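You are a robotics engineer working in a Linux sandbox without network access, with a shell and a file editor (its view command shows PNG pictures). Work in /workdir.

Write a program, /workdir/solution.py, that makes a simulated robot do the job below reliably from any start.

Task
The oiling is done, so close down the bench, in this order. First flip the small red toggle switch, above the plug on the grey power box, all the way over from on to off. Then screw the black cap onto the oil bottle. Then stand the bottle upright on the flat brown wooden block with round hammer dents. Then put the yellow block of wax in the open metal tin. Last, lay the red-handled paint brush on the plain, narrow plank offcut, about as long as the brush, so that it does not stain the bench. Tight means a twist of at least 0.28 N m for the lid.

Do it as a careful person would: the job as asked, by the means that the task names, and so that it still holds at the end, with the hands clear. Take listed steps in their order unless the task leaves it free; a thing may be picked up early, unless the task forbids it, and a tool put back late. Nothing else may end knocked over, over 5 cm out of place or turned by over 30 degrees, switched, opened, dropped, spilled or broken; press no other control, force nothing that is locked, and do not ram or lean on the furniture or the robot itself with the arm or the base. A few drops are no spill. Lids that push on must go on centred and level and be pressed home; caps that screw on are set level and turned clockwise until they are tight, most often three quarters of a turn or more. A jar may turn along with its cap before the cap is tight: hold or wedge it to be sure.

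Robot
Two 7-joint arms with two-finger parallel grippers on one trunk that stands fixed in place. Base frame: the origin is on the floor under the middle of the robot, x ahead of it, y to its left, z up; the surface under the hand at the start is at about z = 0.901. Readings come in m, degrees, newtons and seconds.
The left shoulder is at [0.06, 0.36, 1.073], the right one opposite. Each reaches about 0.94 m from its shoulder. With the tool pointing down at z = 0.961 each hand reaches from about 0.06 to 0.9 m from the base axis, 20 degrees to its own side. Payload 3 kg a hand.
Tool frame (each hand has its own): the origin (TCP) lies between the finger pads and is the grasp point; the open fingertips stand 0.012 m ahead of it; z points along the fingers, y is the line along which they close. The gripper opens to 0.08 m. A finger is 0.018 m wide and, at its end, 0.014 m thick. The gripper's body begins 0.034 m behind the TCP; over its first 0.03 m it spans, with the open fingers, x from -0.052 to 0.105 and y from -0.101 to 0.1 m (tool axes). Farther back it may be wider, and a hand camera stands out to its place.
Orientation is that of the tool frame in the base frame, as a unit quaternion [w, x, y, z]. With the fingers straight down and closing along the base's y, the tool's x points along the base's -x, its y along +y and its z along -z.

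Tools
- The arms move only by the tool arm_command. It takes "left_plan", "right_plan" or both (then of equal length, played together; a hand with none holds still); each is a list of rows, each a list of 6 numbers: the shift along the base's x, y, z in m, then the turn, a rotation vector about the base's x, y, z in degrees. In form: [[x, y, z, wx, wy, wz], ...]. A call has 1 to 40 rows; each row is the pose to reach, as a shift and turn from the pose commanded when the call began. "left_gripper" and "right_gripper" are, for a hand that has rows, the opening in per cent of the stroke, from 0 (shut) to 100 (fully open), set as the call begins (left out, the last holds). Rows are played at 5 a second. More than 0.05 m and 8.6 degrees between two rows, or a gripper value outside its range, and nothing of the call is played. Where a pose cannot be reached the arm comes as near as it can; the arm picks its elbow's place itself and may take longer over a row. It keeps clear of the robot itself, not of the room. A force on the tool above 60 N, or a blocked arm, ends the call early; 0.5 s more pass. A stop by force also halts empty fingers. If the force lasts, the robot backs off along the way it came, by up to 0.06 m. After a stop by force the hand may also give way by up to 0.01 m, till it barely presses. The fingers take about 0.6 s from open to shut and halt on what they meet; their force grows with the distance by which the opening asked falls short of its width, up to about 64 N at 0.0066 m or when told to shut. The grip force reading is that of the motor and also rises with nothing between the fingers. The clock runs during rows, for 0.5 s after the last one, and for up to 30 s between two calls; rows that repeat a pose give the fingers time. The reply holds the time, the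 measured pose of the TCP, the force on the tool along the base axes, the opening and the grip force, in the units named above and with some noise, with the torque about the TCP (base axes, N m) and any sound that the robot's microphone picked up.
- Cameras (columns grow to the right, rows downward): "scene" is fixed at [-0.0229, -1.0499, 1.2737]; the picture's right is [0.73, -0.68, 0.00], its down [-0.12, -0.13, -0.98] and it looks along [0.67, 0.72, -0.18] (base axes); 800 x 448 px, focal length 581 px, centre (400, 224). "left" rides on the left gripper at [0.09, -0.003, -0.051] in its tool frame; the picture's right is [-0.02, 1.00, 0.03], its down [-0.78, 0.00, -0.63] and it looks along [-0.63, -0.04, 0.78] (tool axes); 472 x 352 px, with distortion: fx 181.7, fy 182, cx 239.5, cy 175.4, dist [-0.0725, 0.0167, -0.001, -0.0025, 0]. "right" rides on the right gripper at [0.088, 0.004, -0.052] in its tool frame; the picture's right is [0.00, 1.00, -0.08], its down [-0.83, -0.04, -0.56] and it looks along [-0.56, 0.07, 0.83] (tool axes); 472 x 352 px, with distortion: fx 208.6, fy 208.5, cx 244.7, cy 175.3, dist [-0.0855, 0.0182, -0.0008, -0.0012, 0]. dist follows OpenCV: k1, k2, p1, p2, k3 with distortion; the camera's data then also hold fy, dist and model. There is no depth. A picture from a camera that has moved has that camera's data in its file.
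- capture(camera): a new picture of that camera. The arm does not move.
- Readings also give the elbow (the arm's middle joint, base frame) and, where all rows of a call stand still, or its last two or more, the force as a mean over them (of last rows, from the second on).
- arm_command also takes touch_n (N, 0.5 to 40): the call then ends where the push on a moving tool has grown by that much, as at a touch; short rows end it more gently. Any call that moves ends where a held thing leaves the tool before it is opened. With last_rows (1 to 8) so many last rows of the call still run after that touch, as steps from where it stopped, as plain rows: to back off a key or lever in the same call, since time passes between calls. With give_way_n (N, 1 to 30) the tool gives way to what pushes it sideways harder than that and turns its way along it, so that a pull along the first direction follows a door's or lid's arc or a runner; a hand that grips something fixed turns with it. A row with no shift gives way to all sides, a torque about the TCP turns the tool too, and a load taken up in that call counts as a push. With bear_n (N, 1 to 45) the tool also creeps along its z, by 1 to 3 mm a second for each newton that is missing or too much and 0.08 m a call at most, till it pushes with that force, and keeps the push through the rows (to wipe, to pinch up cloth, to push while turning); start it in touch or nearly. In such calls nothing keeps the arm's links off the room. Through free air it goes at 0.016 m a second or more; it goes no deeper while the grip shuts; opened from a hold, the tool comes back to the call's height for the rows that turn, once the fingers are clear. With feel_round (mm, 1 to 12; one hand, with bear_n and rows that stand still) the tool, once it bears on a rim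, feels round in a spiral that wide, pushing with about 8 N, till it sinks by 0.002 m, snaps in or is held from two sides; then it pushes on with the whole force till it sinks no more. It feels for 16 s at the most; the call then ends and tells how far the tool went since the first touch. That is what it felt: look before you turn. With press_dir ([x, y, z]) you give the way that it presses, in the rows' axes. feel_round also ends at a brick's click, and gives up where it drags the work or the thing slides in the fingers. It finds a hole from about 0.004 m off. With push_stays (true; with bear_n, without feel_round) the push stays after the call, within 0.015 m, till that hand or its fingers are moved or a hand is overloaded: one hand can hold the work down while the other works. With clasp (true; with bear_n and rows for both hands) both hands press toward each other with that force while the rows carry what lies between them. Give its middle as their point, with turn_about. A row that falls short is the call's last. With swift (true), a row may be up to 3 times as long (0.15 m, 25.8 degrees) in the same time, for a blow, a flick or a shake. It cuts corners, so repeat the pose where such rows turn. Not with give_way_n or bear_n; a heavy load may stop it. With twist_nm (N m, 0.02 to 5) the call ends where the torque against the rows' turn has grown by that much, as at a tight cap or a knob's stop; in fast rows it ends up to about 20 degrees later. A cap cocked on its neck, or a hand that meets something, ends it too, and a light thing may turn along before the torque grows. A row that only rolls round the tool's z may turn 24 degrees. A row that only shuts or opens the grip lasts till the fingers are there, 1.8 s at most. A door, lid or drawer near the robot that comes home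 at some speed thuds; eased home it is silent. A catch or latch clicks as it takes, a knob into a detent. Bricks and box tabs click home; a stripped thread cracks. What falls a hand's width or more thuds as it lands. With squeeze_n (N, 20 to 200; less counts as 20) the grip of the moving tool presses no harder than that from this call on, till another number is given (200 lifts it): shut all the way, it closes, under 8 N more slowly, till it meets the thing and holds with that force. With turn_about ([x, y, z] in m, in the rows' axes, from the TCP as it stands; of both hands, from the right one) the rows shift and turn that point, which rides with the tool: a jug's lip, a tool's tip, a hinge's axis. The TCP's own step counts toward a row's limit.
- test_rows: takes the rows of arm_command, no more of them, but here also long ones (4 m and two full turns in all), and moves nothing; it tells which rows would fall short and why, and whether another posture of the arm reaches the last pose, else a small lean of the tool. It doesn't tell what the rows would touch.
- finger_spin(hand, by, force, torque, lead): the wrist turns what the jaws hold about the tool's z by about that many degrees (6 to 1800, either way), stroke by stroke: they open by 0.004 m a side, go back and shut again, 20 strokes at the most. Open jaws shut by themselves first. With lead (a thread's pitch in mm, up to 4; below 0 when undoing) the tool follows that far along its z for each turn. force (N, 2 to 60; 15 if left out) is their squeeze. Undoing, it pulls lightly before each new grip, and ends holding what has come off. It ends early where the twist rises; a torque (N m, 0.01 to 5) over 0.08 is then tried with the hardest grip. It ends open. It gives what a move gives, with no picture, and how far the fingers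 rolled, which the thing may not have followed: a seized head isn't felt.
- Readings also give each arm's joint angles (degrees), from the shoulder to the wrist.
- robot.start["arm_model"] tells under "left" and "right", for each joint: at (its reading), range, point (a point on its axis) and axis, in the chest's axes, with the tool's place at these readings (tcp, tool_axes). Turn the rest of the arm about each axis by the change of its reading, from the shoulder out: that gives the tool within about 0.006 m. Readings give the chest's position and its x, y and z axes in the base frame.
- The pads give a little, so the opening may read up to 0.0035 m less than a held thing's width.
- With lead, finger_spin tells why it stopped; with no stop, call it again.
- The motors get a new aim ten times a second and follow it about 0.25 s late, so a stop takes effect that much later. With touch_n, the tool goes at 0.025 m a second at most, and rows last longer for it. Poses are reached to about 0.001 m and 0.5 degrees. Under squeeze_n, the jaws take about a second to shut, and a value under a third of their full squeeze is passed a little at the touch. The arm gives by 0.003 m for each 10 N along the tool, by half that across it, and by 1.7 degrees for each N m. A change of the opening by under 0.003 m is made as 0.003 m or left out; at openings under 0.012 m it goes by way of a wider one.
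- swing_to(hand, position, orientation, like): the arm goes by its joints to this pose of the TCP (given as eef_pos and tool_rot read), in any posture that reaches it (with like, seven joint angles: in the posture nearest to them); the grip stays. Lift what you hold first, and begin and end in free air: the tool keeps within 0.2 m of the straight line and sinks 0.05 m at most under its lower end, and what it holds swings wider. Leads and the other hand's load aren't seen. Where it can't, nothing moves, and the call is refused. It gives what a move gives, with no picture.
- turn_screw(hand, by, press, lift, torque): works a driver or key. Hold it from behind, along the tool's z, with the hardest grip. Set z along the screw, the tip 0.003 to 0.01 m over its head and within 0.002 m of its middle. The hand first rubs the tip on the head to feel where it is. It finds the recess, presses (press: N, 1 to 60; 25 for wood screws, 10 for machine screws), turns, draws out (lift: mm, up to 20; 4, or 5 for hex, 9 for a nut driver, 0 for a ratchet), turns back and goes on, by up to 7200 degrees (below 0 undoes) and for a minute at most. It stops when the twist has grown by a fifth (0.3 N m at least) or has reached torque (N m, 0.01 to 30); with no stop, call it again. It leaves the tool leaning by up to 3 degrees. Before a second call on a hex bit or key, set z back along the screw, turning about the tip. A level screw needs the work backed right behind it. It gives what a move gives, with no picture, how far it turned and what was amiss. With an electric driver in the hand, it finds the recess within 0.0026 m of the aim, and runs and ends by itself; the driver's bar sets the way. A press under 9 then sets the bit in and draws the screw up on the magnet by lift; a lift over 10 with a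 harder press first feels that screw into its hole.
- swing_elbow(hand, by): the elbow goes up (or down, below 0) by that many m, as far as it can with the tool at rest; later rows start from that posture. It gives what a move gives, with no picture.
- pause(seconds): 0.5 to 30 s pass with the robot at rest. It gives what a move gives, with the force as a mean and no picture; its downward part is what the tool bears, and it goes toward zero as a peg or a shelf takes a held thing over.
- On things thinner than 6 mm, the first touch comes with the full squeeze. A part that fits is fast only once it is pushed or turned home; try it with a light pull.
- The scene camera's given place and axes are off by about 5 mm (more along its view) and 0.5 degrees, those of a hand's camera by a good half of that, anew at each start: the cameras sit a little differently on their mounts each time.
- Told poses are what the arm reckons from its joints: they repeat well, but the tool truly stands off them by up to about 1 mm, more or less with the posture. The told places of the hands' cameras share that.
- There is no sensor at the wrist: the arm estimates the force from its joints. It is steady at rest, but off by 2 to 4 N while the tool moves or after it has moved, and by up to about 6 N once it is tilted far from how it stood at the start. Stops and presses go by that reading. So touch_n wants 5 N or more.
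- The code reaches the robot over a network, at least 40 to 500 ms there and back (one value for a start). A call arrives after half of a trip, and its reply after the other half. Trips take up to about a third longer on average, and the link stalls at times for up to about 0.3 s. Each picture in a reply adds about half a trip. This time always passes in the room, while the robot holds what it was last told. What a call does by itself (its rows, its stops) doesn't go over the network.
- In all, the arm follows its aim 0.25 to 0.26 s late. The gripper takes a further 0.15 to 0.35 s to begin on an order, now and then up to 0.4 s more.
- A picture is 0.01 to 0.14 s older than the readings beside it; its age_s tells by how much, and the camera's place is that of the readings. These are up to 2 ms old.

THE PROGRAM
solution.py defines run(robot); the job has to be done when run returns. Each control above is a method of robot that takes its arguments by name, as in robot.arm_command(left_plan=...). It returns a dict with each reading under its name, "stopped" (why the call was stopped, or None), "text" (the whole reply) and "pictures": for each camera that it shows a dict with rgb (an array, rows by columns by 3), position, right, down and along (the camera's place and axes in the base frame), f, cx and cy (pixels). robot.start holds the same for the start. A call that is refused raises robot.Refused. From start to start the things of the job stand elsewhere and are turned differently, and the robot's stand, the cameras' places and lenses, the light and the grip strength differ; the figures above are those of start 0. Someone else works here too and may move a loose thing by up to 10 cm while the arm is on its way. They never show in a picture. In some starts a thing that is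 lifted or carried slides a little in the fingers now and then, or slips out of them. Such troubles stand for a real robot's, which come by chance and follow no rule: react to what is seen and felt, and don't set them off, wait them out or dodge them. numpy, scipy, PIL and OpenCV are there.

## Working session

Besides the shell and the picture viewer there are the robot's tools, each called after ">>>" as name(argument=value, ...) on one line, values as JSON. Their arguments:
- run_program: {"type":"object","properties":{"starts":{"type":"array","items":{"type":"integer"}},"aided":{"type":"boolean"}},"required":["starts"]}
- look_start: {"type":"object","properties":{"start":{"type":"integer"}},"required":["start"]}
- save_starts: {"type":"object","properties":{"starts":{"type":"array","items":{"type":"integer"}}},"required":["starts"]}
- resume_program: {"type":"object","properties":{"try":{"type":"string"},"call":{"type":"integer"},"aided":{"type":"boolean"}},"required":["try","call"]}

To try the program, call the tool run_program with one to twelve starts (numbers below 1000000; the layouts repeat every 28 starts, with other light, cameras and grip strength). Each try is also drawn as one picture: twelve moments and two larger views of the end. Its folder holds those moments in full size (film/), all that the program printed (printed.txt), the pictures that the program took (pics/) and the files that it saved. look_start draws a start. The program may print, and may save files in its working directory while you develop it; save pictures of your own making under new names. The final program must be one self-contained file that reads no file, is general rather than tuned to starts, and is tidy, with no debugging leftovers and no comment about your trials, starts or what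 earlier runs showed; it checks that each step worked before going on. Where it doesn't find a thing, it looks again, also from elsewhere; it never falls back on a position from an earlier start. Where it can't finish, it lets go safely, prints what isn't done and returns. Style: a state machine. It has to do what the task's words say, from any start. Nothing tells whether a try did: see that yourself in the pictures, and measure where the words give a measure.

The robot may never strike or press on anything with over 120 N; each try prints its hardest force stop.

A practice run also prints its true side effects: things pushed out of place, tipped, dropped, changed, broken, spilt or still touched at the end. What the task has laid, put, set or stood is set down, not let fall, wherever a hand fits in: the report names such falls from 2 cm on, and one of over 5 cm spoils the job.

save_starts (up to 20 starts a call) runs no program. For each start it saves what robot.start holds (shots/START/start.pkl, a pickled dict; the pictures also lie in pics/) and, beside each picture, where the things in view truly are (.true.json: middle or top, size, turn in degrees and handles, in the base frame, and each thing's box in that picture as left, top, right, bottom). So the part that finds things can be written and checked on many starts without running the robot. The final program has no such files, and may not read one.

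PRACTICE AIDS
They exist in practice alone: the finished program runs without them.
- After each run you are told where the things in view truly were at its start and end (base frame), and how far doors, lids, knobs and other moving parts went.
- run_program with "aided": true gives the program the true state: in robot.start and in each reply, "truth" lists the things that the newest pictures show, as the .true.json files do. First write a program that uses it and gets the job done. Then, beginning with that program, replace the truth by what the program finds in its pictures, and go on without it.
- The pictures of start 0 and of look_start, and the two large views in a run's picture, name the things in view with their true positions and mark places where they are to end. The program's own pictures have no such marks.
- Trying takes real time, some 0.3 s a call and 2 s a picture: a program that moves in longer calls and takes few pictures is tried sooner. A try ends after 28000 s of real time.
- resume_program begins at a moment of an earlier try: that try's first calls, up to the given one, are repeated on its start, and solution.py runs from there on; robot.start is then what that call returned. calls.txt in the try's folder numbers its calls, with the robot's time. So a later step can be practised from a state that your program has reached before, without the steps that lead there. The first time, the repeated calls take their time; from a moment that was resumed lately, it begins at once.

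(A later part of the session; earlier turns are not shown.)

```bash
cd /workdir && cat src/80_handling.py src/20_arm.py
```

```text
# ------------------------------------------------------------------- grasps and resting places

CAP_SEAT = 0.1585           # height of the cap's lower rim when it sits loose on the neck
LAST_GAP = 0.004            # places are planned this high; the rest of the way is felt


def pinch(point, axes, width, cost):
    """The grasp that has the ends of the pads on a point."""
    return Grasp(np.array(point) - 0.008 * axes[:, 2], axes, width, cost)


def cap_grasps(cap):
    return [pinch([0, 0, 0.007], tool_axes(0), 2 * CAP_RADIUS, 0)]


def slanting_grasps(thing):
    """Any way to get a small thing out of a tight spot."""
    (_, _, top, half), = thing.shape.solids
    return [pinch([0, 0, top - depth], tool_axes(yaw, tilt, roll), 2 * radius,
                  abs(tilt) / 40 + abs(roll) / 10 - 200 * (depth - 0.008))
            for (yaw, radius), depth, tilt, roll in itertools.product(
                zip((0, 90), half[::-1]), (0.008, 0.004), (0, 8, 15, -25, -40, -55), (0, 10, -10))]


def bottle_grasps(bottle):
    return [Grasp((CAPPED_HEIGHT - 0.004) * UP, tool_axes(0, tilt), 2 * CAP_RADIUS, tilt / 40)
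            for tilt in (0, 20, 40, 60)]


def wax_grasps(wax):
    """Near the end that will be uppermost in the tin, with the hand leaning that way."""
    (_, _, top, half), = wax.shape.solids
    return [pinch([half[0] - 0.014, 0, top - depth], tool_axes(yaw, tilt), 2 * half[1], cost + abs(tilt) / 100)
            for (depth, cost), (yaw, tilt) in itertools.product(
                ((0.01, 0), (0.004, 1)), ((0, 0), (0, -12), (0, -25), (0, -40), (180, 0), (180, 12)))]


def brush_grasps(brush):
    """By the handle, as near the head as there is room for."""
    return [Grasp(np.array([x, 0, 0.0145 + 0.0003 * abs(roll) + 0.0001 * abs(tilt)]),
                  tool_axes(yaw, tilt, roll), width, cost + yaw / 120 + abs(tilt) / 40 + abs(roll) / 10)
            for (x, width, cost), yaw, (tilt, roll) in itertools.product(
                ((-0.038, 0.022, 0), (-0.078, 0.03, 1)), (0, 180),
                ((0, 0), (0, 10), (0, -10), (-25, 0), (15, 0)))]


def on_the_neck(cap, bottle):
    return [(twin, 0) for twin in replace(cap, position=bottle.point(CAP_SEAT * UP), axes=np.eye(3)).twins()]


def on_the_block(bottle, block):
    spot = block.point(BLOCK_SIZE * UP) + LAST_GAP * UP
    return [(twin, 0) for twin in replace(bottle, position=spot, axes=np.eye(3)).twins()]


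def in_the_tin(wax, tin):
    """One end first, as it is too tight a fit to go in level, and as low as the fingers get."""
    (_, _, top, _), = wax.shape.solids
    places = []
    for pitch, roll, yaw, gap in itertools.product((55, 65), (0, 12, -12), range(0, 360, 10),
                                                   np.arange(0.004, 0.04, 0.006)):
        axes = rot(yaw * UP) @ rot([0, -pitch, 0]) @ rot([roll, 0, 0])
        foot = tin.point((TIN_FLOOR + gap) * UP) - at_height(axes[:, 2] * top / 2, 0)
        foot[2] -= (wax.shape.outline[:, :3] @ axes[2]).min()
        places.append((replace(wax, position=foot, axes=axes), 110 * gap + (pitch - 55 + abs(roll)) / 15))
    return places


def on_the_offcut(thing, offcut, along=0.0):
    spot = offcut.point([along, 0, OFFCUT_SIZE[2]]) + LAST_GAP * UP
    turns = (0, 180) if thing.shape is SHAPES["brush"] else range(0, 360, 15)
    return [(replace(thing, position=spot, axes=offcut.axes @ rot(turn * UP)), 0) for turn in turns]


@dataclass
class Errand:
    """A thing to be taken to another, and how it may be held and set down."""
    thing: str
    goal: str
    grasps: callable
    places: callable
    squeeze: float
    hover: float            # height over the resting place from which it is let down
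    slack: float = 0.012    # how much the fingers open to let go
    beyond: float = 0.016   # how far under the planned place it is felt for
    early: float = 0.008    # how far over it a touch still counts as arriving


CAP = Errand("cap", "bottle", cap_grasps, on_the_neck, 40, 0.04)
BOTTLE = Errand("bottle", "block", bottle_grasps, on_the_block, 200, 0.03)
WAX = Errand("wax", "tin", wax_grasps, in_the_tin, 30, 0.07, slack=0.003, beyond=0.0, early=0.02)
BRUSH = Errand("brush", "offcut", brush_grasps, on_the_offcut, 50, 0.06)


# ---------------------------------------------------------------------------------- handling

PICK_HOVER = 0.07
DETOUR_COST = 1.2


class Handling:
    """Going places, looking at things, picking them up and setting them down."""

    def __init__(self, bench):
        self.bench, self.hands = bench, bench.hands

    @property
    def carrier(self):
        return next((hand for hand in self.hands if hand.load), None)

    def travel(self, reaches, make_room=True):
        """Go to where the approach begins, for the best of the reaches that has a free way."""
        heights = self.bench.height + np.array([0, 0.11, 0.17, 0.235, 0.30, 0.37])
        for planner in (Hand.way_by_rows, Hand.way_by_swing, Hand.way_by_rows):
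            for reach in reaches[:8]:
                hand = reach.hand
                if make_room and not hand.other.load:
                    self.park(hand.other)
                way = planner(hand, reach, self.bench.solids() + self.bench.clutter, heights)
                if way and hand.go(way, None if hand.load else reach.opening):
                    return reach
                if way and planner is Hand.way_by_rows:
                    break
        raise Setback("there is no free way to the work")

    def park(self, hand):
        spot = np.array([0.33, -0.5 * hand.model.mirror, 1.3])
        if norm(hand.pose[0] - spot) > 0.02:
            reaches = hand.feasible([Reach(spot, FINGERS_DOWN, np.zeros(3))], [], [], FULL_OPENING)
            self.travel(reaches, make_room=False)

    def inspect(self, hand, name):
        """Find a thing under the hand, also from beside and higher up if it is hidden or not seen."""
        (position, axes), bench, views = hand.pose, self.bench, []
        outward = axes[:, 1] * np.copysign(1, axes[:, 1] @ bench.things["power box"].axes @ [1, 1, 0])
        for aside, height in ((0, 0), (0.09, 0.03), (-0.09, 0.03), (0, 0.12), (0.12, 0.12)):
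            if height:
                spot = hand.model.drawn_in(position + aside * outward + height * UP, axes)
                reaches = hand.feasible([Reach(*spot, np.zeros(3))], bench.solids(), bench.clutter, hand.opening)
                if not reaches:
                    continue
                self.travel(reaches)
            views.append(bench.snap(hand))
            if hand.load:
                self.follow_slide(hand, views[-1])
                views[-1].hide(hand.held)
            shown = np.any([view.shows(bench.things[name].outline) for view in views], axis=0)
            if shown.mean() > 0.55 and bench.locate(name, views):
                return
        raise Setback(f"the {name} is not where it was")

    @staticmethod
    def follow_slide(hand, view):
        """Update the grasp from how the load sits between the fingers."""
        if hand.load.origin.shape.period:
            seen = refine(hand.held, [view], shifts=(0, 2), turns=(1,))
            if seen.score > seen.shape.least:
                hand.load.grasp = hand.load.grasp.between(seen, hand.pose)

    def home_in(self, name, plan):
        """Travel and look in turn until the thing is seen where it was expected."""
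        reach = self.travel(plan())
        for _ in range(4):
            expected = self.bench.things[name].position
            self.inspect(reach.hand, name)
            reach = self.travel(plan())
            if norm(self.bench.things[name].position - expected) < 0.008:
                return reach
        raise Setback(f"the {name} does not stay put")

    def picks(self, hand, name, grasp):
        reaches = [Reach(*grasp.tool_pose(twin), PICK_HOVER * UP) for twin in self.bench.things[name].twins()]
        options = []
        for slack, cost in ((0.022, 0), (0.014, 0.5), (0.009, 2)):
            found = hand.feasible(reaches, self.bench.solids(name), self.bench.clutter,
                                  min(grasp.width + slack, FULL_OPENING))
            options += [replace(reach, cost=reach.cost + cost) for reach in found]
        return cheapest_first(options)

    def drops(self, hand, errand, grasp):
        places = errand.places(self.bench.things[errand.thing], self.bench.things[errand.goal])
        reaches = [Reach(*grasp.tool_pose(place), errand.hover * UP, cost) for place, cost in places]
        return hand.feasible(reaches, self.bench.solids(errand.thing), self.bench.clutter,
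                             grasp.width + errand.slack)

    def choose_grasp(self, errand):
        """The cost, the hand and the grasp that suit both ends of an errand best."""
        best = np.inf, None, None
        grasps = cheapest_first(errand.grasps(self.bench.things[errand.thing]))
        for grasp, hand in itertools.product(grasps, self.hands):
            picks = self.picks(hand, errand.thing, grasp) if grasp.cost < best[0] else []
            if picks and grasp.cost + picks[0].cost < best[0]:
                for drop in self.drops(hand, errand, grasp)[:1]:
                    if grasp.cost + picks[0].cost + drop.cost < best[0]:
                        best = grasp.cost + picks[0].cost + drop.cost, hand, grasp
        return best

    def pick_up(self, errand):
        """Take the errand's thing in a hand, by way of the offcut if it lies in a tight spot."""
        _, hand, grasp = self.choose_grasp(errand)
        tightness = self.picks(hand, errand.thing, grasp)[0].cost if hand else np.inf
        if tightness > DETOUR_COST and errand in (CAP, WAX):
            detour = self.detour(errand)
            cost, first_hand, first_grasp = self.choose_grasp(detour)
            if cost + DETOUR_COST < tightness:
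                self.seize(first_hand, detour, first_grasp)
                self.set_down(detour)
                _, hand, grasp = self.choose_grasp(errand)
        if not hand:
            raise Setback(f"no hand can take the {errand.thing} to the {errand.goal}")
        self.seize(hand, errand, grasp)

    def detour(self, errand):
        """The errand of laying the thing on the half of the offcut that is far from the bottle."""
        offcut, bottle = self.bench.things["offcut"], self.bench.things["bottle"]
        along = np.copysign(0.05, (offcut.position - bottle.position) @ offcut.axes[:, 0])
        return Errand(errand.thing, "offcut", slanting_grasps, partial(on_the_offcut, along=along),
                      errand.squeeze, 0.06)

    def seize(self, hand, errand, grasp):
        name = errand.thing
        reach = self.home_in(name, lambda: self.picks(hand, name, grasp))
        if hand.feel(reach.position) and hand.pose[0][2] > reach.position[2] + 0.004:
            hand.move(*reach.hover)
            raise Setback(f"the fingers met something over the {name}")
        self.bench.handled.add(name)
        hand.grip(0, squeeze_n=errand.squeeze)
        if abs(hand.opening - grasp.width) > 0.009:
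            hand.grip(max(reach.opening, hand.opening + 0.005))
            hand.move(*reach.hover)
            raise Setback(f"the fingers did not close on the {name}")
        thing = min(self.bench.things[name].twins(),
                    key=lambda twin: np.linalg.norm(grasp.tool_pose(twin)[1] - reach.axes))
        hand.load = Load(name, thing, grasp.between(thing, hand.pose))
        hand.check(hand.move(*reach.hover, step=0.02))

    def carry(self, errand):
        """Take the load over its goal; returns the reach at which it rests there."""
        hand = self.carrier
        return self.home_in(errand.goal, lambda: self.drops(hand, errand, hand.load.grasp))

    def set_down(self, errand):
        hand = self.carrier
        rest = self.carry(errand).position
        touched = hand.feel(rest, errand.beyond)
        if hand.pose[0][2] > rest[2] + errand.early or (errand.beyond and not touched):
            raise Setback(f"the {errand.thing} does not come to rest at the {errand.goal}")
        self.let_go(hand, errand.slack, errand.hover)

    def let_go(self, hand, slack, height):
        held = hand.held
        self.bench.things[hand.load.name] = replace(held, axes=rot(held.yaw * UP))
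        hand.load = None
        hand.grip(hand.opening + slack + 0.002)
        hand.shift(height * UP, step=0.015)

    def put_back(self, hand):
        """Set the load down where it was taken from."""
        load = hand.load
        place = replace(load.origin, position=load.origin.position + LAST_GAP * UP)
        reaches = [Reach(*load.grasp.tool_pose(twin), 0.05 * UP) for twin in place.twins()]
        reach = self.travel(hand.feasible(reaches, self.bench.solids(), self.bench.clutter, hand.opening))
        hand.feel(reach.position, beyond=0.02)
        self.let_go(hand, 0.005, 0.05)


# --------------------------------------------------------------------------------- arm model

FULL_OPENING = 0.08
FINGERTIP = 0.012
WRIST_BEHIND, WRIST_ASIDE = 0.207, 0.088
EASY_WRIST_REACH = 0.695


def tool_pose(readings, side):
    axes = Rotation.from_quat(readings[side + "_tool_rot"], scalar_first=True)
    return np.array(readings[side + "_eef_pos"]), axes.as_matrix()


class ArmModel:
    """Kinematics and a hull of spheres for one arm; the methods work on stacks of postures."""

    def __init__(self, start, side):
        model = start["arm_model"][side]
        chest, origin = np.array(start["chest axes"]).T, np.array(start["chest position"])
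        self.mirror = 1 if side == "right" else -1
        self.zero = np.array(model["at"])
        self.low, self.high = np.array(model["range"]).T + [[4], [-4]]
        self.points = np.array(model["point"]) @ chest.T + origin
        self.axes = unit(np.array(model["axis"]) @ chest.T)
        self.tcp = chest @ model["tcp"] + origin
        self.tool = Rotation.from_matrix(chest @ np.array(model["tool_axes"]).T).as_matrix()
        self.cross = np.array([np.cross(np.eye(3), axis) for axis in self.axes])
        self.shoulder = self.points[0]
        picture, (tcp, tool) = start["pictures"][side], tool_pose(start, side)
        self.lens = tool.T @ (picture["position"] - tcp)
        self.body = self._body_spheres(tool.T @ picture["along"])

    def _body_spheres(self, view_axis):
        """Rows of x, y, z, radius in the tool frame: palm, wrist, camera and the box opposite."""
        spheres = [(x, y, -0.037, 0.003) for x in (-0.015, 0.015)
                   for y in np.linspace(-0.09, 0.09, 13)]
        spheres += [(0, y, -0.058, 0.023) for y in np.linspace(-0.08, 0.08, 9)]
        spheres += [(0, y, z, 0.029) for y in np.linspace(-0.075, 0.075, 5) for z in (-0.085, -0.12)]
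        spheres += [(0, 0, z, 0.047) for z in (-0.135, -0.17, -0.207, -0.245)]
        spheres += [(-0.047, y, z, 0.005) for y in (-0.014, 0.014) for z in (-0.048, -0.076)]
        across = np.cross(view_axis, [0, 1, 0])
        for depth, u, y in itertools.product((0.007, 0.024), (-0.008, 0.008), (-0.008, 0.008)):
            spheres.append((*(self.lens - depth * view_axis + u * across + [0, y, 0]), 0.006))
        spheres.append((0.055, 0, -0.08, 0.01))
        return np.array(spheres)

    @staticmethod
    def finger_spheres(opening):
        profile = ((0.005, 0.007), (0.009, 0.007), (0.009, -0.006), (0.015, -0.016), (0.021, -0.026))
        return np.array([(x, side * (opening / 2 + y), z, 0.005)
                         for side in (-1, 1) for x in (-0.005, 0.005) for y, z in profile])

    def forward(self, joints):
        """TCP, tool axes, joint points and joint axes."""
        turns = np.radians(np.atleast_2d(joints) - self.zero)[..., None, None]
        steps = (np.eye(3) + np.sin(turns) * self.cross
                 + (1 - np.cos(turns)) * (self.cross @ self.cross))
        axes, shift = np.tile(np.eye(3), (len(turns), 1, 1)), np.zeros((len(turns), 3))
        points, directions = [], []
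        for j in range(7):
            points.append(axes @ self.points[j] + shift)
            directions.append(axes @ self.axes[j])
            axes = axes @ steps[:, j]
            shift = points[j] - axes @ self.points[j]
        return (axes @ self.tcp + shift, axes @ self.tool,
                np.stack(points, axis=1), np.stack(directions, axis=1))

    def inverse(self, position, axes, joints, rounds):
        """Damped least squares from `joints`; returns the postures and what they still miss."""
        joints = np.array(np.atleast_2d(joints), float)
        low, high = np.minimum(self.low, joints), np.maximum(self.high, joints)
        for _ in range(rounds):
            tcp, tool, points, directions = self.forward(joints)
            error = np.hstack([position - tcp, np.radians(rotvec(axes @ tool.mT)) / 4])[..., None]
            miss = norm(error[..., 0])
            if miss.max() < 2e-4:
                break
            jacobian = np.concatenate([np.cross(directions, tcp[:, None] - points),
                                       directions / 4], axis=2)
            pull = (jacobian @ error)[..., 0]
            jacobian[((joints <= low) & (pull < 0)) | ((joints >= high) & (pull > 0))] = 0
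            damping = (2e-5 + 0.01 * miss + 0.3 * miss ** 2)[:, None, None] * np.eye(6)
            change = jacobian @ np.linalg.solve(jacobian.mT @ jacobian + damping, error)
            joints = np.clip(joints + np.degrees(change[..., 0]), low, high)
        return joints, miss

    def postures(self, poses, swivels=(0,)):
        """Elbow-up postures for the poses: the index of its pose and the joints, for each."""
        index, seeds = [], []
        for i, (position, axes) in enumerate(poses):
            if self.wrist_reach(position, axes) < EASY_WRIST_REACH + 0.025:
                facing = heading(position - self.shoulder) * self.mirror
                for swivel, spin in itertools.product(swivels, (-135, 40)):
                    index.append(i)
                    seeds.append([facing - swivel, 20, swivel, 90, 0, 65, spin])
        if not index:
            return np.zeros(0, int), np.zeros((0, 7))
        joints, miss = self.inverse(np.array([poses[i][0] for i in index]),
                                    np.array([poses[i][1] for i in index]), seeds, 45)
        return np.array(index)[miss < 5e-4], joints[miss < 5e-4]

    def follow(self, joints, poses):
        """The postures that the arm passes through along the poses, or None if it falls short."""
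        passed = []
        for position, axes in poses:
            after, miss = self.inverse(position, axes, joints, 14)
            if miss[0] > 1e-3 or np.abs(after[0] - joints).max() > 35:
                return None
            joints = after[0]
            passed.append(joints)
        return np.array(passed)

    def wrist_reach(self, position, axes):
        """The least distance of the wrist from the shoulder with the tool at this pose."""
        flange = axes.T @ (position - self.shoulder) - [0, 0, WRIST_BEHIND]
        return float(np.hypot(flange[2], norm(flange[:2]) - WRIST_ASIDE))

    def drawn_in(self, position, axes):
        """The pose, shifted level towards the shoulder until it is in easy reach."""
        inward = unit(at_height(self.shoulder - position, 0))
        for _ in range(6):
            position = position + inward * max(self.wrist_reach(position, axes) - EASY_WRIST_REACH, 0)
        return position, axes

    def strain(self, joints):
        """A cost that grows as joints come near their limits or the elbow straightens."""
        room = np.minimum(joints - self.low, self.high - joints)
        room[:, 3] = np.minimum(room[:, 3], joints[:, 3] - 27)
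        return (np.maximum(1 - room / 22, 0) ** 2).sum(axis=1)

    def hull(self, joints, tool_spheres):
        """Centres (postures by spheres by 3) and radii of the given tool spheres and the arm."""
        tcp, tool, points, directions = self.forward(joints)
        elbow, wrist, bar = points[:, 3], points[:, 4], self.mirror * directions[:, 5]
        forearm = -self.mirror * directions[:, 4]
        links = [(self.shoulder + t * (points[:, 2] - self.shoulder), 0.062) for t in (0.5, 0.75)]
        links += [(elbow + t * directions[:, 3], 0.057) for t in (-0.06, 0, 0.06)]
        links += [(wrist + t * forearm, 0.057) for t in (0.32, 0.27, 0.22)]
        links += [(wrist + t * bar, 0.05) for t in (0, 0.04, 0.08)]
        links += [(wrist + t * forearm + s * bar, r) for t, s, r in
                  ((0.17, 0.04, 0.045), (0.12, 0.08, 0.035), (0.07, 0.09, 0.035))]
        links.append(((wrist + tcp - WRIST_BEHIND * tool[:, :, 2]) / 2, 0.05))
        centres = np.concatenate([tcp[:, None] + tool_spheres[:, :3] @ tool.mT,
                                  np.stack([centre for centre, _ in links], axis=1)], axis=1)
        return centres, np.r_[tool_spheres[:, 3], [radius for _, radius in links]]
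```

```bash
cd /workdir && cat src/10_geometry.py src/40_shapes.py src/50_find.py
```

```text
"""Close down the bench: switch off, cap the oil bottle, put bottle, wax and brush away.

The things are found by fitting their outlines to several pictures of the hand cameras, every
move is checked against a model of the arms and of what stands on the bench, and the job is a
state machine (class Job) whose states each verify their result before handing over.
Lengths are in metres and angles in degrees, in the base frame unless said otherwise.
"""
import itertools
from collections import Counter
from dataclasses import dataclass, replace
from enum import Enum, auto
from functools import partial

import cv2
import numpy as np
from scipy.optimize import least_squares
from scipy.spatial.transform import Rotation

# ---------------------------------------------------------------------------------- geometry

UP = np.array([0.0, 0.0, 1.0])
FINGERS_DOWN = np.diag([-1.0, 1.0, -1.0])


def rot(vector):
    return Rotation.from_rotvec(vector, degrees=True).as_matrix()


def rotvec(matrix):
    return Rotation.from_matrix(matrix).as_rotvec(degrees=True)


def norm(vectors):
    return np.linalg.norm(vectors, axis=-1)


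def unit(vectors):
    return vectors / np.maximum(norm(vectors), 1e-12)[..., None]


def wrap(angle, period=360.0):
    return (angle + period / 2) % period - period / 2


def heading(vector):
    return float(np.degrees(np.arctan2(vector[1], vector[0])))


def towards(angle):
    return np.array([np.cos(np.radians(angle)), np.sin(np.radians(angle)), 0.0])


def at_height(point, z):
    return np.array([point[0], point[1], z])


def tool_axes(yaw, tilt=0.0, roll=0.0):
    """Fingers down, the camera facing `yaw`; `tilt` swings the fingertips that way."""
    return rot(yaw * UP) @ rot([0, -tilt, 0]) @ rot([roll, 0, 0]) @ FINGERS_DOWN


def line(start, end, step=0.04, turn=8.0, long_way=False):
    """Poses from `start` (left out) to `end`; the turn about the vertical can go either way."""
    (p0, r0), (p1, r1) = start, end
    _, _, z, w = Rotation.from_matrix(r1 @ r0.T).as_quat()
    yaw = wrap(2 * np.degrees(np.arctan2(z, w)))
    lean = rotvec(rot(-yaw * UP) @ r1 @ r0.T)
    if long_way:
        yaw -= np.copysign(360, yaw)
    count = int(np.ceil(max(norm(p1 - p0) / step, np.hypot(yaw, norm(lean)) / turn, 1)))
    return [(p0 + t * (p1 - p0), rot(t * yaw * UP) @ rot(t * lean) @ r0)
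            for t in np.arange(1, count + 1) / count]


@dataclass
class Solid:
    """An upright box, or without a yaw a cylinder or tube: `half` then holds its radii."""
    top: np.ndarray
    half: tuple
    yaw: float = None
    depth: float = 1.0

    def distance(self, points):
        offset = points - self.top
        if self.yaw is None:
            radius = norm(offset[..., :2])
            gaps = [np.max([radius - self.half[0], *(bore - radius for bore in self.half[1:])], axis=0)]
        else:
            gaps = [np.abs(offset @ towards(self.yaw + 90 * i)) - self.half[i] for i in (0, 1)]
        gaps = np.stack(gaps + [np.maximum(offset[..., 2], -self.depth - offset[..., 2])], axis=-1)
        return norm(np.maximum(gaps, 0)) + np.minimum(gaps.max(axis=-1), 0)


def least_gaps(centres, radii, solids):
    """For each set of spheres in a stack, its least gap to the solids."""
    gaps = [(solid.distance(centres) - radii).min(axis=1) for solid in solids]
    return np.min([np.ones(len(centres)), *gaps], axis=0)


class Setback(Exception):
    """A step did not work out; the state machine decides what to try next."""


# ------------------------------------------------------------------------------------ shapes
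#
# An outline is an array of samples: point, tangent, the normals of the two faces that meet
# there, and the kind of edge. A shape's origin is the middle of its foot.

STEP, DARK_LINE, SILHOUETTE = 0, 1, 2

CAP_RADIUS, CAP_HEIGHT = 0.016, 0.016
BOTTLE_RADIUS, BOTTLE_HEIGHT, CAPPED_HEIGHT = 0.032, 0.168, 0.173
TIN_RADIUS, TIN_BORE, TIN_HEIGHT, TIN_FLOOR = 0.0425, 0.0405, 0.062, 0.004
WAX_SIZE = np.array([0.065, 0.040, 0.024])
BLOCK_SIZE = np.array([0.161, 0.111, 0.025])
OFFCUT_SIZE = np.array([0.235, 0.068, 0.034])
BRUSH_SIZE = np.array([0.220, 0.051, 0.017])
LEVER_HEIGHT, LEVER_LENGTH, LEVER_THROW = 0.200, 0.030, 25.0


def segment(a, b, faces=(UP, UP), kind=STEP, count=None):
    a, b = np.array(a, float), np.array(b, float)
    count = count or int(np.clip(norm(b - a) / 0.008, 2, 12))
    return np.array([[*(a + t * (b - a)), *unit(b - a), *faces[0], *faces[1], kind]
                     for t in (np.arange(count) + 0.5) / count])


def polyline(corners, face=UP):
    return np.vstack([segment(a, b, (face, face)) for a, b in zip(corners, corners[1:])])


def circle(radius, z, on_wall=False, kind=STEP, count=32):
    return np.array([[*(radius * towards(a) + z * UP), *towards(a + 90),
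                      *np.tile(towards(a) if on_wall else UP, 2), kind]
                     for a in np.arange(count) * 360 / count])


def flanks(radius, low, high, count):
    return np.vstack([segment(radius * towards(a) + low * UP, radius * towards(a) + high * UP,
                              (towards(a - 5), towards(a + 5)), SILHOUETTE, count)
                      for a in range(0, 360, 10)])


def box_outline(size):
    axes, parts = np.eye(3), []
    for (i, j, k), a, b in itertools.product(((0, 1, 2), (1, 2, 0), (2, 0, 1)), (-1, 1), (-1, 1)):
        middle = (a * axes[j] + b * axes[k] + UP) * size / 2
        parts.append(segment(middle - axes[i] * size / 2, middle + axes[i] * size / 2,
                             (a * axes[j], b * axes[k])))
    return np.vstack(parts)


def ring(radius, z):
    return circle(radius, z, count=10)[:, :3]


def lattice(xs, ys, zs):
    return np.array(list(itertools.product(xs, ys, zs)), float)


@dataclass(eq=False)
class Shape:
    """What a thing looks like and how much room it takes."""
    outline: np.ndarray
    patches: list           # (colour, points that show it); "not ..." for points that don't
    level: float            # height of the part by which it is first spotted
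    solids: list            # (x, y, top, half sizes or radii)
    period: float = 0.0     # turn after which it looks the same; 0 if round
    scales: tuple = (1.0,)
    upright: bool = False   # its turn shows in its front only, not from above
    least: float = 0.17     # the lowest score that counts as seen


def box_shape(size, colour, **options):
    inside = lattice((-0.3, 0, 0.3), (-0.25, 0.25), (1,)) * size
    return Shape(box_outline(size), [(colour, inside)], size[2],
                 [(0, 0, size[2], size[:2] / 2)], 180, **options)


def cap_shape(foot):
    top = foot + CAP_HEIGHT
    outline = [circle(CAP_RADIUS - 0.0005, top), circle(CAP_RADIUS, foot, on_wall=True),
               flanks(CAP_RADIUS, foot, top, 3)]
    patches = [("grey", ring(0.008, top)), ("dark", ring(0.013, foot + 0.004))]
    if not foot:
        patches.append(("not dark", ring(0.036, CAP_HEIGHT / 2)))
    return Shape(np.vstack(outline), patches, top, [(0, 0, top, (CAP_RADIUS,))])


def bottle_shape(capped):
    body = [flanks(BOTTLE_RADIUS - 0.0005, 0.01, 0.105, 6), circle(0.031, 0.105, count=16),
            circle(0.0315, 0.033, on_wall=True, count=16)]
    solids = [(0, 0, 0.12, (0.037,)), (0, 0, 0.14, (0.03,)), (0, 0, CAPPED_HEIGHT, (0.018,))]
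    if capped:
        cap = cap_shape(CAPPED_HEIGHT - CAP_HEIGHT)
        return Shape(np.vstack([cap.outline, *body]), cap.patches, cap.level, solids)
    collar = circle(0.014, 0.153, kind=DARK_LINE, count=40)
    return Shape(np.vstack([collar, *body]), [("wood", lattice([0], [0], [0.03, 0.06]))], 0.153, solids)


def tin_shape():
    outline = [circle(TIN_RADIUS, TIN_HEIGHT, count=48), circle(TIN_BORE, TIN_HEIGHT, count=24),
               circle(TIN_RADIUS, 0, on_wall=True), flanks(TIN_RADIUS - 0.0005, 0, TIN_HEIGHT, 5)]
    return Shape(np.vstack(outline), [("grey", ring(0.028, TIN_HEIGHT))],
                 TIN_HEIGHT, [(0, 0, TIN_HEIGHT, (TIN_RADIUS, TIN_BORE - 0.0035))])


def brush_shape():
    z = BRUSH_SIZE[2] / 2 + 0.001
    side = [(-0.112, 0.005), (-0.102, 0.0135), (-0.081, 0.015), (-0.038, 0.0095),
            (-0.021, 0.013), (0.014, 0.025), (0.106, 0.025)]
    corners = [(x, y, z) for x, y in side] + [(x, -y, z) for x, y in side[::-1]]
    outline = [polyline(corners + corners[:1])]
    outline += [segment((x, -0.022, 0.016), (x, 0.022, 0.016)) for x in (0.014, 0.054)]
    handle = lattice((-0.09, -0.07, -0.05, -0.03, -0.01, 0.005), (-0.005, 0.005), [z])
    head = lattice((0.03, 0.07, 0.095), (-0.012, 0.012), [z])
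    return Shape(np.vstack(outline), [("red", handle), ("grey", head)], z,
                 [(-0.06, 0, 0.017, (0.05, 0.015)), (0.05, 0, 0.017, (0.06, 0.026))], 360)


def charger_shape():
    rails = polyline([(-0.055, -0.030, 0.054), (0.067, -0.030, 0.054),
                      (0.067, 0.058, 0.054), (-0.055, 0.058, 0.054)])
    top = lattice((-0.04, 0), (-0.055, 0, 0.03), [0.054])
    return Shape(box_outline(np.array([0.146, 0.146, 0.042])),
                 [("green", rails[:, :3]), ("not green", top), ("grey", top)], 0.054,
                 [(0, 0, 0.054, (0.075, 0.075))], 360)


def beam_shape():
    """The end of the timber that lies along the bench, with its mortise; x runs along it."""
    top = 0.12
    end = [(0.3, -0.07, top), (0, -0.07, top), (0, 0.07, top), (0.3, 0.07, top)]
    mortise = [(0.044, -0.019, top), (0.044, 0.019, top), (0.136, 0.019, top), (0.136, -0.019, top)]
    return Shape(np.vstack([polyline(end), polyline(mortise + mortise[:1])]),
                 [("dark", lattice((0.06, 0.09, 0.12), [0], [top])),
                  ("not dark", lattice((0.02, 0.09, 0.16), (-0.045, 0.045), [top]))], top,
                 [(0.4, 0, top, (0.4, 0.07)), (0.26, 0, 0.195, (0.07, 0.03)),
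                  (0.45, 0.13, 0.072, (0.3, 0.07))], 360)


def lever_axis(angle, shares):
    return LEVER_HEIGHT * UP - np.outer(shares, LEVER_LENGTH * rot([0, angle, 0])[:, 0])


def power_box_shape(angle):
    """The box on its post, x pointing into its face, with the lever `angle` above level."""
    front = [-1.0, 0, 0]
    face = [(0, -0.052, 0.09), (0, -0.052, 0.248), (0, 0.052, 0.248), (0, 0.052, 0.09)]
    socket = [(-0.009, -0.042, 0.09), (-0.009, -0.042, 0.155),
              (-0.009, 0.042, 0.155), (-0.009, 0.042, 0.09)]
    lever = box_outline(np.array([LEVER_LENGTH, 0.011, 0.008]))
    lever[:, :3] -= [LEVER_LENGTH / 2, 0, 0.004]
    lever[:, :12] = (lever[:, :12].reshape(-1, 3) @ rot([0, angle, 0]).T).reshape(-1, 12)
    lever[:, 2] += LEVER_HEIGHT
    red = lever_axis(angle, (0.4, 0.6, 0.8))
    beside = lattice([0], (-0.035, 0.035), (0.18, 0.2, 0.225))
    return Shape(np.vstack([polyline(face, front), polyline(socket, front), lever]),
                 [("red", red), ("not red", beside), ("grey", beside)], red[1, 2],
                 [(0.025, 0, 0.25, (0.025, 0.054)), (0.07, 0, 0.272, (0.025, 0.072)),
                  (0.022, -0.075, 0.23, (0.012, 0.025)), (-0.02, 0, 0.14, (0.02, 0.022)),
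                  (-0.005, 0, 0.158, (0.006, 0.044))], 360, upright=True)


SHAPES = {"power box": power_box_shape(LEVER_THROW), "beam": beam_shape(),
          "bottle": bottle_shape(capped=False), "charger": charger_shape(), "tin": tin_shape(),
          "block": box_shape(BLOCK_SIZE, "wood", scales=(0.94, 1.0, 1.06), least=0.3),
          "offcut": box_shape(OFFCUT_SIZE, "wood", scales=(0.94, 1.0, 1.06), least=0.3),
          "cap": cap_shape(0), "wax": box_shape(WAX_SIZE, "yellow"), "brush": brush_shape()}
SWITCHED_OFF = power_box_shape(-LEVER_THROW)
CAPPED_BOTTLE = bottle_shape(capped=True)


# ---------------------------------------------------------------------------- finding things


@dataclass(eq=False)
class Thing:
    """A shape at a place."""
    shape: Shape
    position: np.ndarray
    axes: np.ndarray
    scale: float = 1.0
    score: float = 0.0

    @property
    def yaw(self):
        return heading(self.axes[:, 0])

    def point(self, local):
        return self.position + self.scale * np.asarray(local) @ self.axes.T

    @property
    def outline(self):
        return self.point(self.shape.outline[:, :3])

    def solids(self):
        yaw = self.yaw if self.shape.period else None
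        return [Solid(self.point([x, y, top]), self.scale * np.array(half), yaw, self.scale * top)
                for x, y, top, half in self.shape.solids]

    def twins(self):
        """The thing at each of the turns at which it is the same."""
        return [replace(self, axes=self.axes @ rot(angle * UP))
                for angle in np.arange(0, 360, self.shape.period or 15)]


def in_sight(points, eye, screens):
    """Which of the points no solid hides from the eye."""
    rays = points[:, None] + np.linspace(0.015, 0.24, 16)[:, None] * unit(eye - points)[:, None]
    middle, spread = rays.mean(axis=0), norm(np.ptp(points, axis=0))
    free = np.ones(len(points), bool)
    for solid in screens:
        if solid.distance(middle).min() < spread:
            free &= solid.distance(rays).min(axis=1) > 0
    return free


class Evidence:
    """Rates places close to a guess by how well the shape's edges and colours fit the views."""

    def __init__(self, guess, views, screens=()):
        self.shape, self.parts, self.screens = guess.shape, [], screens
        outline, glimpses = guess.shape.outline, 0.0
        points, kind = guess.outline, outline[:, 12]
        for view in views:
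            eye = unit(view.position - points) @ guess.axes
            first, second = ((eye * outline[:, i:i + 3]).sum(axis=1) for i in (6, 9))
            shown = np.where(kind == SILHOUETTE, first * second < 0, np.maximum(first, second) > 0.12)
            pixels = view.project(points)
            run = view.project(guess.point(outline[:, :3] + 1e-3 * outline[:, 3:6])) - pixels
            seen = shown & view.shows(points)
            seen &= in_sight(points, view.position, screens if seen.any() else ())
            if seen.sum() < max(0.3 * shown.sum(), 6):
                continue
            doubled = -(unit(run[seen]) @ [1, 1j]) ** 2
            wanted = np.column_stack([doubled.real, doubled.imag])
            dark = (kind[seen] == DARK_LINE)[:, None]
            weight = view.focal / norm(view.position - points).mean() / shown.sum()
            self.parts.append((view, outline[seen, :3], np.hstack([wanted * ~dark, wanted * dark]), weight))
            glimpses += seen.sum() / shown.sum()
        self.support = glimpses / (glimpses + 0.1 * len(views))

    def rate(self, things):
        positions = np.array([thing.position for thing in things])[:, None]
        frames = np.array([thing.scale * thing.axes.T for thing in things])
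        edges, total = np.zeros(len(things)), 1e-9
        for view, points, wanted, weight in self.parts:
            field = view.sample(view.field, view.project(positions + points @ frames))
            edges += weight * (field * wanted).sum(axis=(1, 2))
            total += weight * len(points)
        return edges / total

    def colours(self, thing):
        """The geometric mean, over the shape's patches, of the share that has the right colour."""
        shares = []
        for colour, points in self.shape.patches:
            right = total = 1e-9
            for view, *_ in self.parts:
                pixels = view.project(thing.point(points))
                clear = view.sample(view.clear, pixels)
                clear *= in_sight(thing.point(points), view.position, self.screens)
                found = view.sample(view.colours[colour.split()[-1]], pixels)
                right += (clear * (1 - found if colour.startswith("not") else found)).sum()
                total += clear.sum()
            shares.append(right / total)
        return float(np.prod(shares) ** (1 / len(shares)))


def refine(guess, views, screens=(), step=0.003, shifts=(0, 1), turns=None):
    """Climb to the best fit, shifting along and turning about the thing's own given axes."""
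    shape, axes = guess.shape, np.eye(3)
    size = norm(np.ptp(shape.outline[:, :2], axis=0)) / 2
    if turns is None:
        turns = (2,) if shape.period else ()
    evidence, best, edges = Evidence(guess, views, screens), guess, 0.0
    for _ in range(22):
        options = [best]
        for amount in (-step, -step / 3, step / 3, step):
            options += [replace(best, position=best.position + amount * best.axes[:, i]) for i in shifts]
            options += [replace(best, axes=best.axes @ rot(np.degrees(amount / size) * axes[i]))
                        for i in turns]
            if len(shape.scales) > 1:
                options.append(replace(best, scale=np.clip(best.scale + amount / size, 0.89, 1.11)))
        rates = evidence.rate(options)
        best, edges = options[rates.argmax()], rates.max()
        if rates.argmax() == 0:
            step /= 3
            if step < 2e-4:
                break
    return replace(best, score=edges * evidence.colours(best) * evidence.support)


def candidates(shape, views, grid, foot, count):
    """Rough places where the views, laid on the plane of the shape's level, agree with it."""
    z, margin = foot + shape.level, int(0.32 / grid.cell)
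    patches = [patch for patch in shape.patches if patch[0].endswith(shape.patches[0][0])]
    layers, cover = np.zeros(grid.size + (4 + len(patches),), np.float32), 0.15 * len(views)
    for view in views:
        clear = view.clear_from_above(grid, z)[..., None]
        maps = [view.from_above(view.colours[colour.split()[-1]], grid, z) for colour, _ in patches]
        layers += clear * np.dstack([edge_field(view.from_above(view.tone, grid, z)), *maps])
        cover = cover + clear
    layers = [np.pad(cv2.GaussianBlur(layer, (0, 0), 0.6), margin) for layer in cv2.split(layers / cover)]
    outline = shape.outline[(np.abs(shape.outline[:, 2] - shape.level) < 1e-4)
                            & (np.abs(shape.outline[:, 5]) < 0.1)]
    variants = list(itertools.product(np.arange(0, shape.period or 1, 4.0), shape.scales))
    best, which = np.full(grid.size, -9, np.float32), np.zeros(grid.size, int)
    for index, (yaw, scale) in enumerate(variants):
        turn = rot(yaw * UP)[:2].T
        doubled = -(outline[:, 3:6] @ turn @ [1, 1j]) ** 2 / max(len(outline), 1)
        terms = [(2 * int(row[12]) + i, row[:3], weight) for row, both in zip(outline, doubled)
                 for i, weight in enumerate((both.real, both.imag))]
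        terms += [(4 + i, point, (-0.25 if colour.startswith("not") else 0.25) / len(points))
                  for i, (colour, points) in enumerate(patches) for point in points]
        total = np.zeros(grid.size, np.float32)
        for layer, point, weight in terms:
            x, y = margin + np.rint(scale * point @ turn / grid.cell).astype(int)
            cv2.scaleAdd(layers[layer][y:y + len(total), x:x + len(total)], weight, total, total)
        which[total > best] = index
        best = np.maximum(best, total)
    found = []
    for _ in range(count):
        _, _, _, (x, y) = cv2.minMaxLoc(best)
        yaw, scale = variants[which[y, x]]
        found.append(Thing(shape, grid.point([x, y], foot), rot(yaw * UP), scale))
        cv2.circle(best, (x, y), int(0.012 / grid.cell), -9, -1)
    return found


def upright_candidates(shape, views, grid, foot, count):
    """Rough places from small spots of the shape's colour, each turned to where it fits best."""
    colour, local = shape.patches[0][0], shape.patches[0][1].mean(axis=0)
    spots, found = [], []
    for view in views:
        tint = view.colours[colour] * view.clear
        plain = cv2.blur(np.maximum(view.colours["grey"], view.colours["dark"]), (21, 21))
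        _, _, sizes, pixels = cv2.connectedComponentsWithStats((tint > 0.4).astype(np.uint8))
        merits = view.sample((tint - cv2.blur(tint, (21, 21))) * plain, pixels)
        spots += [(merit, spot) for merit, spot, area in
                  zip(merits, view.on_plane(pixels, foot + shape.level), sizes[:, cv2.CC_STAT_AREA])
                  if 3 < area < 600 and norm(spot[:2] - grid.centre[:2]) < grid.reach]
    for _, spot in sorted(spots, key=lambda entry: -entry[0])[:3 * count]:
        turns = [rot((heading(spot) + angle) * UP) for angle in range(-60, 61, 4)]
        options = [Thing(shape, spot - axes @ local, axes) for axes in turns]
        found.append(options[Evidence(options[len(options) // 2], views).rate(options).argmax()])
    return found


def search(shape, views, centre, reach, screens=()):
    """The best fits of a shape that stands on the level plane around a centre."""
    grid = Grid(centre, reach, 0.003 if reach > 0.25 else 0.002)
    guesses = (upright_candidates if shape.upright else candidates)(shape, views, grid, centre[2], 6)
    return [refine(guess, views, screens) for guess in guesses]
```

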